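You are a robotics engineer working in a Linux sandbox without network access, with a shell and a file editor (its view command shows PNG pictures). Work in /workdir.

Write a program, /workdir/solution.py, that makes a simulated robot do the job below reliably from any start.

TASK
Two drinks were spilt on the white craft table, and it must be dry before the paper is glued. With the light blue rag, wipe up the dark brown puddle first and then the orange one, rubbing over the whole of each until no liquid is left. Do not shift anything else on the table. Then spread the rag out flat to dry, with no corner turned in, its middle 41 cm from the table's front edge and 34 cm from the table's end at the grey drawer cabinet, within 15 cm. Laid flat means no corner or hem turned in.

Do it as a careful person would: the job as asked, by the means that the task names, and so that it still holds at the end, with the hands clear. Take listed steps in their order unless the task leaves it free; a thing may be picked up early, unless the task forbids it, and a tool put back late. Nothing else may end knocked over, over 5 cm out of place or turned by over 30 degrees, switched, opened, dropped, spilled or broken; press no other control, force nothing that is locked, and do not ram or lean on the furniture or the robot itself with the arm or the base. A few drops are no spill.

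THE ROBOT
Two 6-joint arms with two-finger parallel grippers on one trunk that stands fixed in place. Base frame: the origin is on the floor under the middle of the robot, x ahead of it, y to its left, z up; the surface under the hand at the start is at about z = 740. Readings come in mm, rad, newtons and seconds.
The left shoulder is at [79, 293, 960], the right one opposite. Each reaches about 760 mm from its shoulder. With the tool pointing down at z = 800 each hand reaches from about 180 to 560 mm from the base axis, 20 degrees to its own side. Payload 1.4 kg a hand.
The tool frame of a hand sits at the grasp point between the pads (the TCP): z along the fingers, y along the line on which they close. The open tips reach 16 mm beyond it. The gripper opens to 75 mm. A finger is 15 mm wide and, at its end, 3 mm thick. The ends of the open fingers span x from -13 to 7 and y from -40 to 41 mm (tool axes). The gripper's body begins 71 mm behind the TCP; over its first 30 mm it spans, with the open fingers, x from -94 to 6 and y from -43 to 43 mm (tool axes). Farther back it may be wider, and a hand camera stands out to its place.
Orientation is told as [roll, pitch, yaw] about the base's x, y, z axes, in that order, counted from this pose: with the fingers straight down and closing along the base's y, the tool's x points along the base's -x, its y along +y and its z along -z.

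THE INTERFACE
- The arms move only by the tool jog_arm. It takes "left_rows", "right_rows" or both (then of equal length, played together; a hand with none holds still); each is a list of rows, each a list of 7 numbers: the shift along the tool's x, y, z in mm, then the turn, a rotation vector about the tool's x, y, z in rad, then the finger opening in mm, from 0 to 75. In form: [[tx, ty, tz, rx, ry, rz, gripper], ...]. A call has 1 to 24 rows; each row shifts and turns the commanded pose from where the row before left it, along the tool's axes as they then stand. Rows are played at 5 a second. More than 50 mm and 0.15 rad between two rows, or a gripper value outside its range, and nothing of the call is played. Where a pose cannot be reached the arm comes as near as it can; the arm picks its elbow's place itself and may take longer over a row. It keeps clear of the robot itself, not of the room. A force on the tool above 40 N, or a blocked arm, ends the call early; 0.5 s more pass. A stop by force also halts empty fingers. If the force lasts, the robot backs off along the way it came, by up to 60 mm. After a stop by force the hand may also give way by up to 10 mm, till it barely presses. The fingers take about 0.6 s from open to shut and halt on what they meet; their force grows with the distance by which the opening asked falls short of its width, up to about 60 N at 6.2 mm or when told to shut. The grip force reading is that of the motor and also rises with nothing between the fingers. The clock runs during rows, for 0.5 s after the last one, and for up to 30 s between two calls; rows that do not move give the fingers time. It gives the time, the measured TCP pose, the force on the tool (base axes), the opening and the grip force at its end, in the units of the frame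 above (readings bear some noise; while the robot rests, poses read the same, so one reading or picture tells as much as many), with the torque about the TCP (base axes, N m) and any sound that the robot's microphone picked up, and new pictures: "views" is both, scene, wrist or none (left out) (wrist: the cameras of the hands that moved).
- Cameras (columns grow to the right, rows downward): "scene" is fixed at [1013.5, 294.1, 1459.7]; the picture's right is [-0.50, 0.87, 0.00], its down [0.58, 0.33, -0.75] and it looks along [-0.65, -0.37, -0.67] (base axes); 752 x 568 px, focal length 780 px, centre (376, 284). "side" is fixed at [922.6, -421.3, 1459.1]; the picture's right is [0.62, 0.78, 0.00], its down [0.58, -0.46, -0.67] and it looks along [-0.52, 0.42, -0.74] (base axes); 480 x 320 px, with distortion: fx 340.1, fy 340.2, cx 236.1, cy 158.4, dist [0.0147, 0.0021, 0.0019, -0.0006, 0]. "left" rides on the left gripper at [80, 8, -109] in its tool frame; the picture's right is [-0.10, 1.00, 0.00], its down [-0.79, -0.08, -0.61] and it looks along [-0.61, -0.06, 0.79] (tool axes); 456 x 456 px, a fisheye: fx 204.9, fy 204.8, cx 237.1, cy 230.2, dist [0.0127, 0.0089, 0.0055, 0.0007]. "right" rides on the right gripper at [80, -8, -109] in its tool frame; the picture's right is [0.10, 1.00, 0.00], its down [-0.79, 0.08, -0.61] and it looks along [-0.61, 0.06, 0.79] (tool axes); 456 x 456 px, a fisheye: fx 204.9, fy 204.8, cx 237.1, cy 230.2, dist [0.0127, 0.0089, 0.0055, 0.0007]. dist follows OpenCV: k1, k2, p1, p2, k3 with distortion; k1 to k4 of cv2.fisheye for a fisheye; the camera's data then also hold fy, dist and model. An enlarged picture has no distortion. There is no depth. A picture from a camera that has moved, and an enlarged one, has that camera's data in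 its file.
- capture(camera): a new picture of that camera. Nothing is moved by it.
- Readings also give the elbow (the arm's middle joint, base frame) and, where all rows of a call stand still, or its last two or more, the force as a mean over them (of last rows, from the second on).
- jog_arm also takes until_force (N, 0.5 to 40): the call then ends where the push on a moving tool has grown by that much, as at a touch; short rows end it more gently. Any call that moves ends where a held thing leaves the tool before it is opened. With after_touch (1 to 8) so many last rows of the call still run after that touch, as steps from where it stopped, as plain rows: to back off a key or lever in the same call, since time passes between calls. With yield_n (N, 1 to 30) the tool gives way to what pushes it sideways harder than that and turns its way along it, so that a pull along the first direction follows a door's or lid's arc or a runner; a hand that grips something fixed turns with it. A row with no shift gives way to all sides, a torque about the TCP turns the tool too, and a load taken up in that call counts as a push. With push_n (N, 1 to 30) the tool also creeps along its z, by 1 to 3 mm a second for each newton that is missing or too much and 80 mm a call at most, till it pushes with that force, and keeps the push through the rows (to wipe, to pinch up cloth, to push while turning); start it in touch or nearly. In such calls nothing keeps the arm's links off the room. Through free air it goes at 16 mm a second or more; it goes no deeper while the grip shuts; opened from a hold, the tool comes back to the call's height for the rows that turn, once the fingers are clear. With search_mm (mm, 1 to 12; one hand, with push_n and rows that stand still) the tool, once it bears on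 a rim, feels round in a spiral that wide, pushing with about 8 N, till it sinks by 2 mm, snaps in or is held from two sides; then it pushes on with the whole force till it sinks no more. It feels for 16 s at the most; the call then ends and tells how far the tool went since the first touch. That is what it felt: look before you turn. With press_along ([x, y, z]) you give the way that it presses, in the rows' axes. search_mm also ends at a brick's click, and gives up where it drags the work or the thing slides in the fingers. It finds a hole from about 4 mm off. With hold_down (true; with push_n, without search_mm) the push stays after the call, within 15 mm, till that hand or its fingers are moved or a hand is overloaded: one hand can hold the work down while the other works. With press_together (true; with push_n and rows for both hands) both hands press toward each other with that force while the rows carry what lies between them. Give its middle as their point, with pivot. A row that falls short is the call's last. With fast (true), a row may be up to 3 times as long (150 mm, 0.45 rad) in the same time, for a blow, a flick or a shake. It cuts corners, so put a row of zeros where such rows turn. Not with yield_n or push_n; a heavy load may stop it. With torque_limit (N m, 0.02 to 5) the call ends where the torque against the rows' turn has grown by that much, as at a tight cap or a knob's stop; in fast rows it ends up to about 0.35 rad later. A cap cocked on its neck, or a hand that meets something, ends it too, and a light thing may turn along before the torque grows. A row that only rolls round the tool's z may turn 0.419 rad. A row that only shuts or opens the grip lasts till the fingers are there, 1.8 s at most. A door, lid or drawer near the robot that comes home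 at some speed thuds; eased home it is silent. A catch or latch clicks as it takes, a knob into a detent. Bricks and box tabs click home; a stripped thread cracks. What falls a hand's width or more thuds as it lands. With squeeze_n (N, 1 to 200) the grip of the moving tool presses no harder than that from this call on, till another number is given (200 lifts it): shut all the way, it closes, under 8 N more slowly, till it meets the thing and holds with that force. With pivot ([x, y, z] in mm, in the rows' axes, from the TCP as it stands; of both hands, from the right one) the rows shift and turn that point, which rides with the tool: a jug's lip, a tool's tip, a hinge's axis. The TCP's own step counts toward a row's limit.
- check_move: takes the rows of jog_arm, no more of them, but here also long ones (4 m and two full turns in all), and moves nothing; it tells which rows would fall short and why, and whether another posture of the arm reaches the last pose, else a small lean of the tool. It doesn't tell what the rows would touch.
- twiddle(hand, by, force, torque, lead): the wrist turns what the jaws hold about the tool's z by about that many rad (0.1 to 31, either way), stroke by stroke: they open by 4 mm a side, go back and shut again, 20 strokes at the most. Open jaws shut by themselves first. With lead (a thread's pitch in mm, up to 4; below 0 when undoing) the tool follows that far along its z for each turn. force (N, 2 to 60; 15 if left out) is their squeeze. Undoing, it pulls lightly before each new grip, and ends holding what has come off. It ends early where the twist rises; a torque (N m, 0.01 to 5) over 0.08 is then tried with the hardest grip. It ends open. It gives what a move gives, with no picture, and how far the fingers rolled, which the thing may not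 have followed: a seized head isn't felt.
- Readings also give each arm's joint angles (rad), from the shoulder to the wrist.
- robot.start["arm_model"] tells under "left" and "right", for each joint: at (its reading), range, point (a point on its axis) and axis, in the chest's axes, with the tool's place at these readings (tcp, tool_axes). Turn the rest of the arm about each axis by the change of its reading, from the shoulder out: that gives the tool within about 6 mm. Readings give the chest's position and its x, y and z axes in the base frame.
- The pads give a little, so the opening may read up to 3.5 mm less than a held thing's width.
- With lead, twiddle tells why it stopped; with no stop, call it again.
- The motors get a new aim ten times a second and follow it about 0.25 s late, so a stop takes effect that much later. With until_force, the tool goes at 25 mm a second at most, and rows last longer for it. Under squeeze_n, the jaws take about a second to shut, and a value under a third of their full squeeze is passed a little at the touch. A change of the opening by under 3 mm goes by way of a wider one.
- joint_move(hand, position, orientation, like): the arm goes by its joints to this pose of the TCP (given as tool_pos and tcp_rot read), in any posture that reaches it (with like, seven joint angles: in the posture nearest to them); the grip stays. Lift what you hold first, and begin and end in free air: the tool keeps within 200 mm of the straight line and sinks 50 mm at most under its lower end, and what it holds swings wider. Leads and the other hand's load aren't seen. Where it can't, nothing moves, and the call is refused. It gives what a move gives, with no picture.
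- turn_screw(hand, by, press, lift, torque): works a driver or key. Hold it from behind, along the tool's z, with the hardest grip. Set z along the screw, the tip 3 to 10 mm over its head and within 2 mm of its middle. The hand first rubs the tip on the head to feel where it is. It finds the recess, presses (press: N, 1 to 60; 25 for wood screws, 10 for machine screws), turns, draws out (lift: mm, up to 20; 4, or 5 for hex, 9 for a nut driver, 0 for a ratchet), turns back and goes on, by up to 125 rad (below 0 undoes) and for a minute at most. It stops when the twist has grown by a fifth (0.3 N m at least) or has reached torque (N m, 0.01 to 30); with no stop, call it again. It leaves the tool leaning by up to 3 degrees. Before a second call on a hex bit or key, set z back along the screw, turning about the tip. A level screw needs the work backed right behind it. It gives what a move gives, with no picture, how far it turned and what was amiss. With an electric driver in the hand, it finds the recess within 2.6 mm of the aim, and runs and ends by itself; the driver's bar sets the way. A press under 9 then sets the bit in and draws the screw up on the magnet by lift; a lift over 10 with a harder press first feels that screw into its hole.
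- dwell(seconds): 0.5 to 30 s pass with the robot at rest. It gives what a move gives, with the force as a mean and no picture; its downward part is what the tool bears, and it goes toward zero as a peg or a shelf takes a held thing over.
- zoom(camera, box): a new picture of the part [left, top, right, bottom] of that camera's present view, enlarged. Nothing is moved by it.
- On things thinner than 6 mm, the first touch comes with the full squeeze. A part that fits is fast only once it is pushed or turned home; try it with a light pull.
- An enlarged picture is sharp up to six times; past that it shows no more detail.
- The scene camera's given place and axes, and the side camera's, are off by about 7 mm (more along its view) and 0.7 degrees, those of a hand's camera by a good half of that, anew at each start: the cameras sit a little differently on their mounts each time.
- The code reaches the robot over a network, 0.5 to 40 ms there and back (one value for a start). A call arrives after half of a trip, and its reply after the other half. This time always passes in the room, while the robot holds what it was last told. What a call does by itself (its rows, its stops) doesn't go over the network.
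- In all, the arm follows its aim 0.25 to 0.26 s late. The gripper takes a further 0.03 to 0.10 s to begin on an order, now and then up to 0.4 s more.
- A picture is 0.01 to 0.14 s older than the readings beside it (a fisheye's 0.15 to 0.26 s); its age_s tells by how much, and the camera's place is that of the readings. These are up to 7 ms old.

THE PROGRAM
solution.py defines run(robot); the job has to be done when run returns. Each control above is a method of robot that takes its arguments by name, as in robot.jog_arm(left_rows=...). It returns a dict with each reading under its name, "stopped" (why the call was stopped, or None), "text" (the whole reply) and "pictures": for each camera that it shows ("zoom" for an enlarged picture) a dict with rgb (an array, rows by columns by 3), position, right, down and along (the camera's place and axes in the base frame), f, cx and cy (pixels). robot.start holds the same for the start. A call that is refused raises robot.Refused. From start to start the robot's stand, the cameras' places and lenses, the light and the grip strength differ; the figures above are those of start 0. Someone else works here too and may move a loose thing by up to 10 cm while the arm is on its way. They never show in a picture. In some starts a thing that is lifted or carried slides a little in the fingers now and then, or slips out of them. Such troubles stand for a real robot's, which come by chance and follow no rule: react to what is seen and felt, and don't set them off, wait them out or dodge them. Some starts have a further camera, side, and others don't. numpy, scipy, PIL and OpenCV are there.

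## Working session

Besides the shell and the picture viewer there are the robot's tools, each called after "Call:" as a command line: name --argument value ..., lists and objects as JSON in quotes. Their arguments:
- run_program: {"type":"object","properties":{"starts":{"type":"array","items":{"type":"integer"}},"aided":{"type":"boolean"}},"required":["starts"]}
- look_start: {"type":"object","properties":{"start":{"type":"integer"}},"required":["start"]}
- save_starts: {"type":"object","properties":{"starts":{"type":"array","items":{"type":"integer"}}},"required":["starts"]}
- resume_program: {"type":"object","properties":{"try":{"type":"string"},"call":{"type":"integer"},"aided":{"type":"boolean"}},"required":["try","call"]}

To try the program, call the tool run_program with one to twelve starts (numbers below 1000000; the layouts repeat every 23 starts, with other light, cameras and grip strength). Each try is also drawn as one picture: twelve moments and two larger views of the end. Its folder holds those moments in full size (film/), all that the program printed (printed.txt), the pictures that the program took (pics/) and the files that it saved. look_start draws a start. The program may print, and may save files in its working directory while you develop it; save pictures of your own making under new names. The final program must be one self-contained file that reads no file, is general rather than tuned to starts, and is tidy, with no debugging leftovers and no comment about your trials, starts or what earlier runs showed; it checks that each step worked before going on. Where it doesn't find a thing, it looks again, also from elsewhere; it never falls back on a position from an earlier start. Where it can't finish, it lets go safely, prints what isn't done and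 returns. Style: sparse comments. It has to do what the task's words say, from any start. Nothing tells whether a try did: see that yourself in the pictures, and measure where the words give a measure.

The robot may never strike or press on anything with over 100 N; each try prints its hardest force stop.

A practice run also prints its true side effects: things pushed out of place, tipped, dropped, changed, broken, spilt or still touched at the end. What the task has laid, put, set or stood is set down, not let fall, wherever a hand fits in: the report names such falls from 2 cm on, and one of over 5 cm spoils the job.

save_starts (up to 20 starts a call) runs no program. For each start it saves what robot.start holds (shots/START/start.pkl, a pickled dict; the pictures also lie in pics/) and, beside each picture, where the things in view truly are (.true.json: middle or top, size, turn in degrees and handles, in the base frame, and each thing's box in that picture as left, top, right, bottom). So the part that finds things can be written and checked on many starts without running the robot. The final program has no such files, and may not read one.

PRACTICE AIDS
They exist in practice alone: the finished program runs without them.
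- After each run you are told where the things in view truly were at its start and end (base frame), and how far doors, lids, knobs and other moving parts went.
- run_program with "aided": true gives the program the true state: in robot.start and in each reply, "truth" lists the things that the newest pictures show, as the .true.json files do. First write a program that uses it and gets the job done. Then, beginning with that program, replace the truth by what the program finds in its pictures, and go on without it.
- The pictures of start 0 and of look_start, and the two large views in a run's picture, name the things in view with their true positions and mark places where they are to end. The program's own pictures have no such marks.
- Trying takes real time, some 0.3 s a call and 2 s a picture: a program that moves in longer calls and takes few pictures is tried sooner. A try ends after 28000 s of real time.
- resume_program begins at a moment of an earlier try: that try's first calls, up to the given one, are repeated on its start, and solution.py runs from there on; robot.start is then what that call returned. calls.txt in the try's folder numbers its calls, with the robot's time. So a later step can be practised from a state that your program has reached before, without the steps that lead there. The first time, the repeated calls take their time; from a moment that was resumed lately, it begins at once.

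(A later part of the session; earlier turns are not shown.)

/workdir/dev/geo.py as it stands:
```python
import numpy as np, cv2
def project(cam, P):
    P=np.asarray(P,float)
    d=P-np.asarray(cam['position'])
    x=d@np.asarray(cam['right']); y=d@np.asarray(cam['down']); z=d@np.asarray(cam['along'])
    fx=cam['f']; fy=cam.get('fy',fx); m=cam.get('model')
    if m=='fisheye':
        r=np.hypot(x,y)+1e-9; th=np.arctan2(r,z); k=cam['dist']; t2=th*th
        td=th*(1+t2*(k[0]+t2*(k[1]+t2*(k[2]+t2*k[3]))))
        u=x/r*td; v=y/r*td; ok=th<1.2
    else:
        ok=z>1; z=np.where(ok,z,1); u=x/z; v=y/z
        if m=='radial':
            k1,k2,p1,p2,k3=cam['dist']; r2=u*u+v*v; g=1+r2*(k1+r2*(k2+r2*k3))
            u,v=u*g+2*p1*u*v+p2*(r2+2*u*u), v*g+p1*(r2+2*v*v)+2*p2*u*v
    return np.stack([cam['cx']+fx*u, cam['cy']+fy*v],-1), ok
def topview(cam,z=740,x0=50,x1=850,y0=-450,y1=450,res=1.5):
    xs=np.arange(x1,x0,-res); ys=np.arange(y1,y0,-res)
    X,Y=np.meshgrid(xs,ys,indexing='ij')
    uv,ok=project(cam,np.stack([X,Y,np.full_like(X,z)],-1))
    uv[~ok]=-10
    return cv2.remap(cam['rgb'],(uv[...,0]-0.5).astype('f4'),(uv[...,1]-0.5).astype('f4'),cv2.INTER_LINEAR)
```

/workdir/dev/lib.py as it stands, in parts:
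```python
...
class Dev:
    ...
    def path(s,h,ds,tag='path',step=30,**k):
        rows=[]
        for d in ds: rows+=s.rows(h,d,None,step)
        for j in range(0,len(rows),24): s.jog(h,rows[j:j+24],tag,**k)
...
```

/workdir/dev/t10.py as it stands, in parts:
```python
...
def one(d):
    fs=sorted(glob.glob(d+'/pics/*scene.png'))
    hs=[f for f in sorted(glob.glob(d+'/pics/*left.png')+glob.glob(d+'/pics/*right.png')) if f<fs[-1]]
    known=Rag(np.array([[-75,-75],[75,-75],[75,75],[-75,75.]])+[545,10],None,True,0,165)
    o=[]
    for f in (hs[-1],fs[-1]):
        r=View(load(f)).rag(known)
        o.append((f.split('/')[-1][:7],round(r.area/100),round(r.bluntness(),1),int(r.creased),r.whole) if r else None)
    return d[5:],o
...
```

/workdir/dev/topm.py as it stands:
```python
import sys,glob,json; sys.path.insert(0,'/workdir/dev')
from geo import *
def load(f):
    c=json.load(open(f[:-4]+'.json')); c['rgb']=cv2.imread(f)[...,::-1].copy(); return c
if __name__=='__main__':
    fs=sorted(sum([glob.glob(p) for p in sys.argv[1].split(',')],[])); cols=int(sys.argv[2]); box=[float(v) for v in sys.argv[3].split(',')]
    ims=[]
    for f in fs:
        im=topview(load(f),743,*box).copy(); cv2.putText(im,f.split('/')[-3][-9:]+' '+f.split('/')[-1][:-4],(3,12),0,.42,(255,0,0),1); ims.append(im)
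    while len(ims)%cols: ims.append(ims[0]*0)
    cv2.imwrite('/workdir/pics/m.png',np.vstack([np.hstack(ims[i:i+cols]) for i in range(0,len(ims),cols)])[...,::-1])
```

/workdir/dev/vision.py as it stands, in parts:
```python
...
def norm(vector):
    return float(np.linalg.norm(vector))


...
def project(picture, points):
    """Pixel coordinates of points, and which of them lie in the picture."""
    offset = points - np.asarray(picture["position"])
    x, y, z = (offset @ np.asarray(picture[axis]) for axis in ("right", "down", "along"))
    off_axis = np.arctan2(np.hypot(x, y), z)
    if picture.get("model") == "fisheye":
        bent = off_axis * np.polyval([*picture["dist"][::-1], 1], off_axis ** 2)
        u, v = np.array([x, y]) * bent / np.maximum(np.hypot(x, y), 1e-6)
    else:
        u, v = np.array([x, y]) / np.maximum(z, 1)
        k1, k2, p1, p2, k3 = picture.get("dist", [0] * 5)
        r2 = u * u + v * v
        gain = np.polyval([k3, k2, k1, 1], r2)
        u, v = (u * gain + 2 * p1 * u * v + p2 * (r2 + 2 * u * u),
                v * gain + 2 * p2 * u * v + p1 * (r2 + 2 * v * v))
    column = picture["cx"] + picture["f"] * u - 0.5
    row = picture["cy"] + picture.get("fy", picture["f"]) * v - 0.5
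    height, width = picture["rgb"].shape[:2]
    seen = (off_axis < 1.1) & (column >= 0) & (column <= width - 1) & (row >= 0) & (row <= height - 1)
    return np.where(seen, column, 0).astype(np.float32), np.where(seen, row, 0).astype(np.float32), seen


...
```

View /workdir/pics/rags27.png

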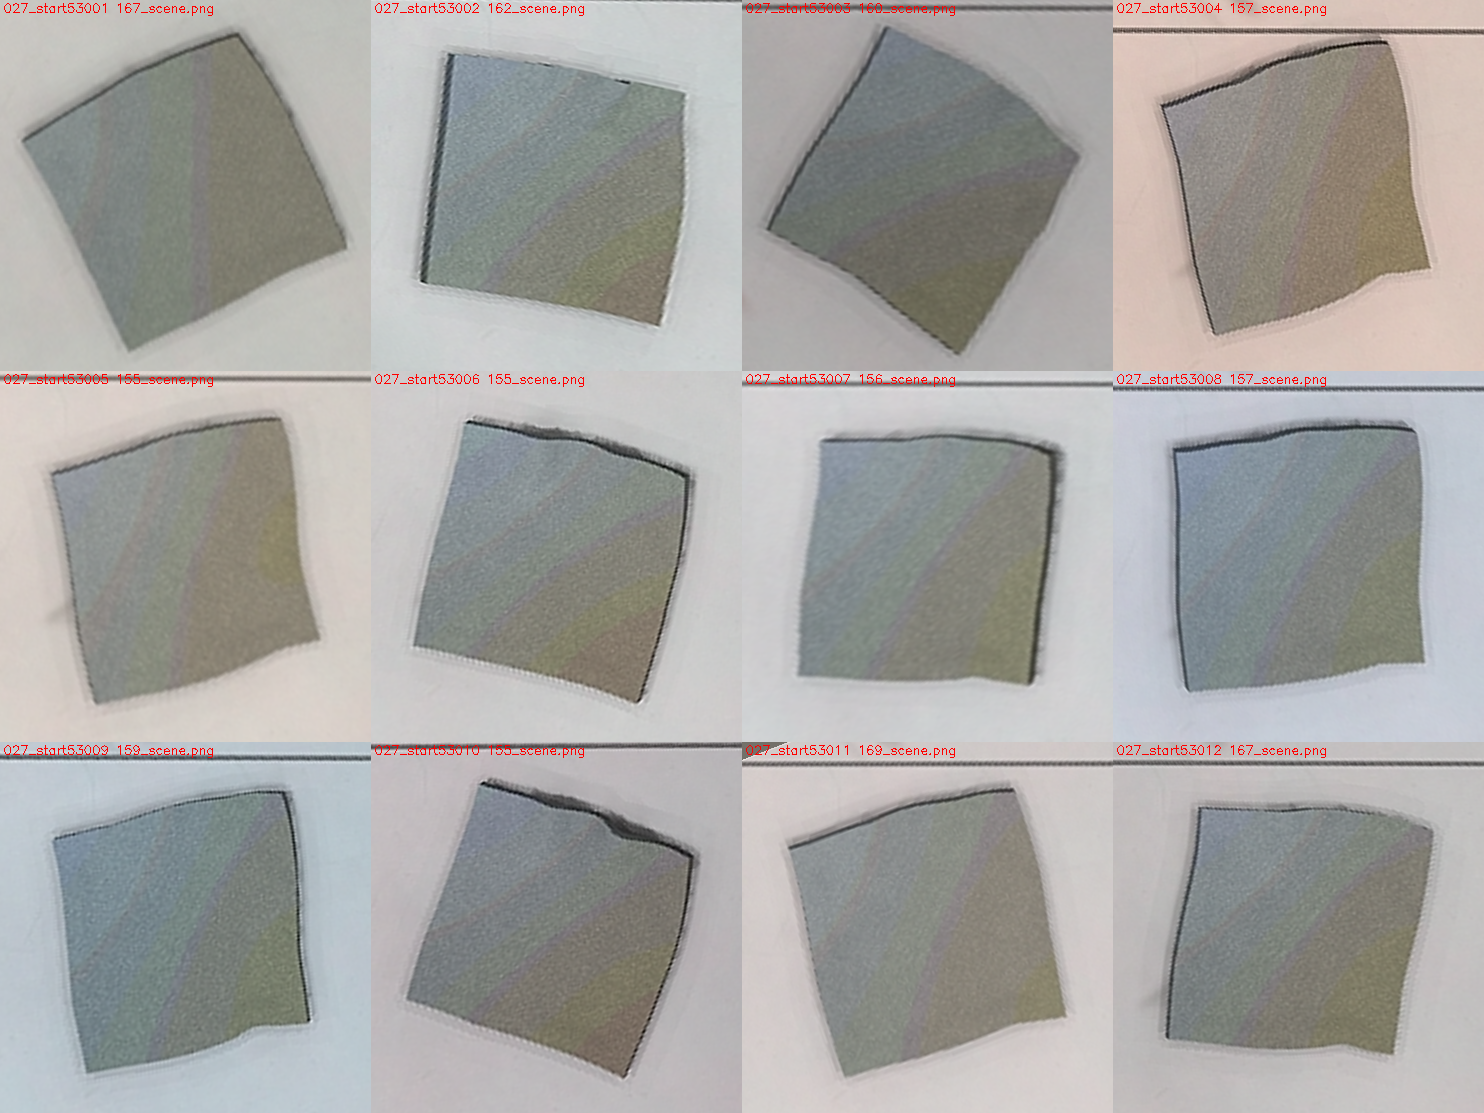

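View /workdir/pics/tables27.png

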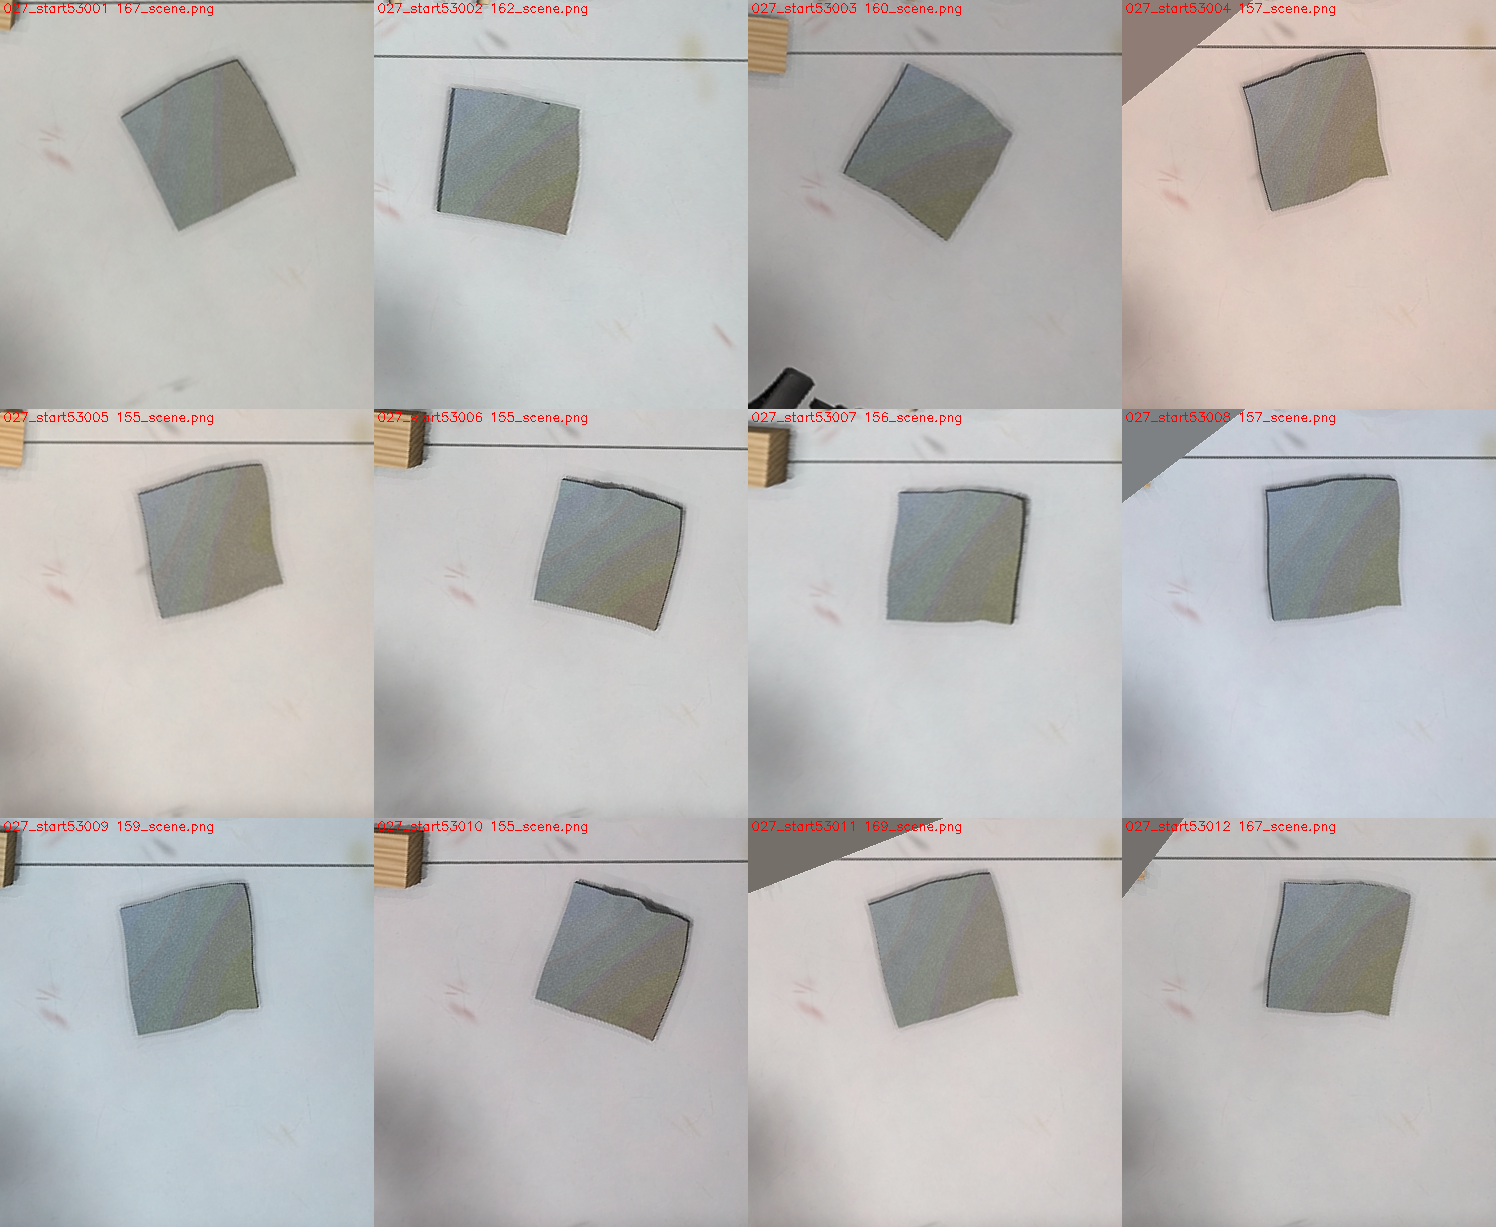

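```bash
cd /workdir && python3 - <<'EOF'
import sys,glob; sys.path.insert(0,'dev')
from vision import *
from topm import load
rows=[]
for d,c in (('runs/027_start53002',(535,42)),('runs/027_start53010',(538,-55))):
    fs=[sorted(glob.glob(d+f'/pics/*{k}.png'))[-1] for k in('scene','side')]
    fs.append(sorted(glob.glob(d+'/pics/*left.png')+glob.glob(d+'/pics/*right.png'))[-1])
    ims=[]
    for f in fs:
        p=load(f); u,v,_=project(p,np.array([*c,743.]))
        print(f,np.round(p['position']))
        h=int(135*p['f']/np.linalg.norm(np.array(p['position'])-[*c,743]))
        im=cv2.getRectSubPix(p['rgb'],(2*h,2*h),(float(u),float(v))) if 'scene' in f or 'side' in f else p['rgb']
        im=cv2.resize(im,(500,500),interpolation=cv2.INTER_CUBIC); cv2.putText(im,f[5:],(3,12),0,.42,(255,0,0),1); ims.append(im)
    rows.append(np.hstack(ims))
cv2.imwrite('pics/m.png',np.vstack(rows)[...,::-1])
EOF
```

```text
runs/027_start53002/pics/162_scene.png [ 671.  708. 1336.]
runs/027_start53002/pics/163_side.png [ 860. -448. 1404.]
runs/027_start53002/pics/159_left.png [464.  96. 852.]
runs/027_start53010/pics/155_scene.png [ 876. -487. 1398.]
runs/027_start53010/pics/156_side.png [ 664.  687. 1329.]
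runs/027_start53010/pics/151_right.png [ 539. -143.  850.]
```

View /workdir/pics/m.png

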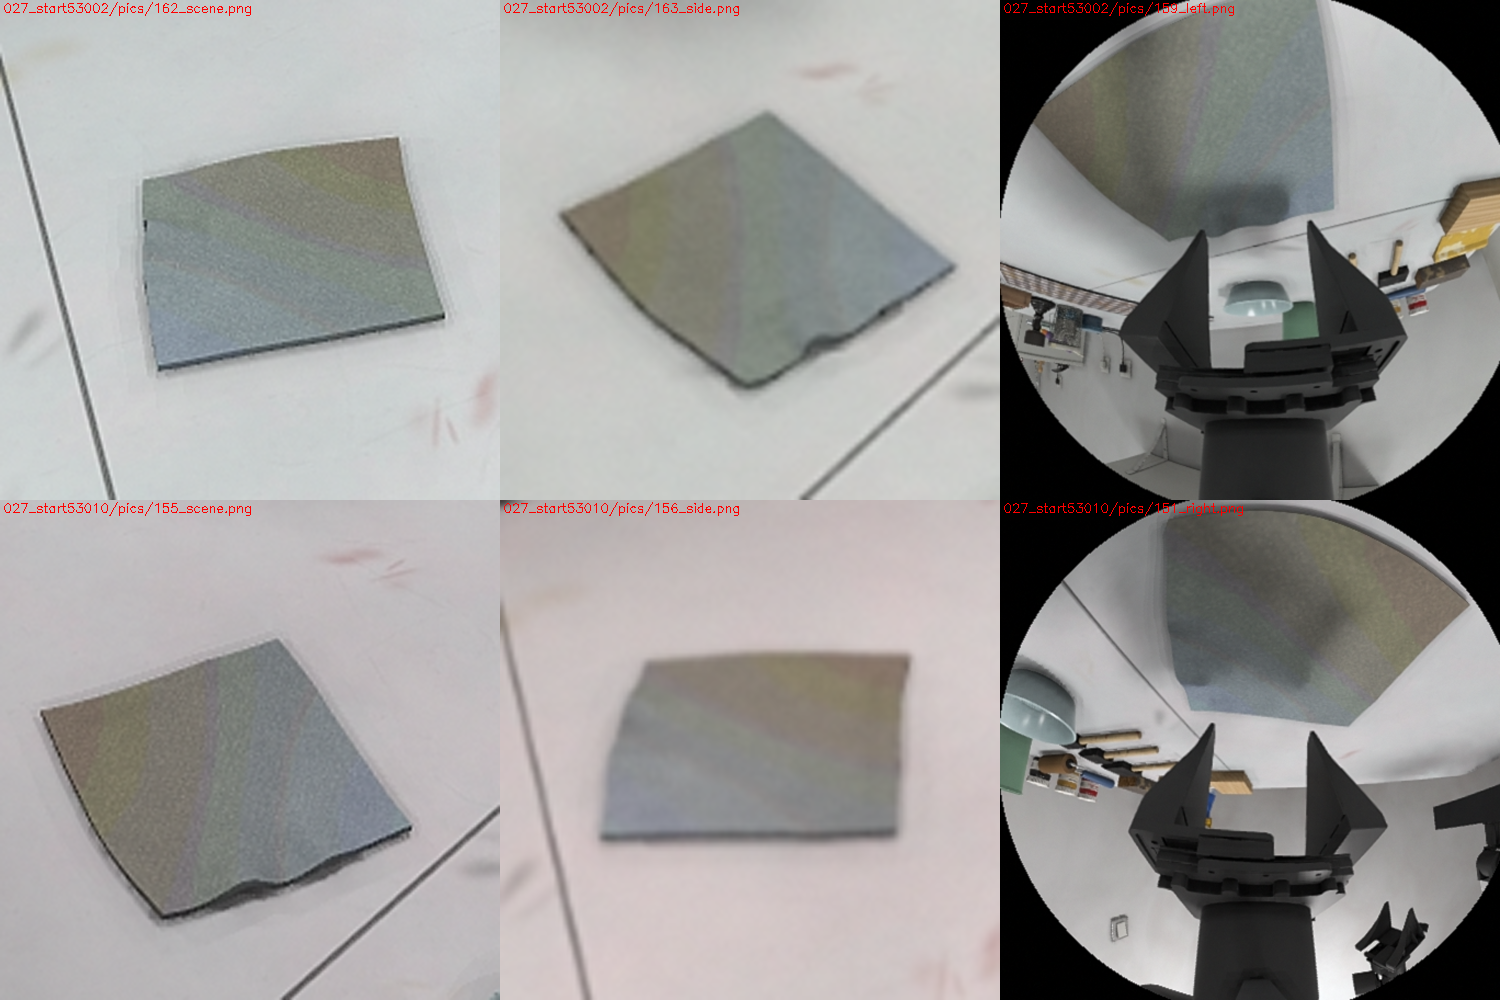

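```bash
cd /workdir && cmp solution.py runs/027_start53001/solution.py && echo same-as-tested; grep -nE 'open\(|truth|log\.txt|imwrite|pickle' solution.py; grep -n '#' solution.py; python3 -c "
import numpy as np
e=[(544-585,-12),(0,22),(4,34),(23,-3),(5,-15),(-6,-18),(9,3),(16,-8),(11,1),(3,-25),(14,4),(12,-25)]
print(np.linalg.norm(e,axis=1).round())"
```

```text
same-as-tested
27:TIP = np.array([-3.0, 0.0, 16.0])  # between the fingertips, in the tool frame
30:HEM = 21.0  # the fingertips press this far inside the rag's outline
31:LAG = 12.0  # sliding fingertips trail their command by about this much
33:NEAREST_X = 262.0  # a pressing hand is sent no nearer to the trunk
35:MAX_TILT, MAX_TILT_INWARD = 0.55, 0.35  # a tilted wrist folds up when it is drawn backward
36:GENTLE_SLANT, MAX_SLANT = 0.5, 0.93  # a hem that is drawn at a slant puckers
146:    corners: np.ndarray  # of the rectangle around the cloth
148:    whole: bool  # all of it was in sight
149:    creased: float  # area shaded by ridges
150:    longest: float  # no side can be longer than this
199:        # Sure patches of each kind spread out as far as the sharpest edge between them.
767:            even = even and self.rag.creased < 500  # the hand's own shadow adds to it
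[43. 22. 34. 23. 16. 19.  9. 18. 11. 25. 15. 28.]
```

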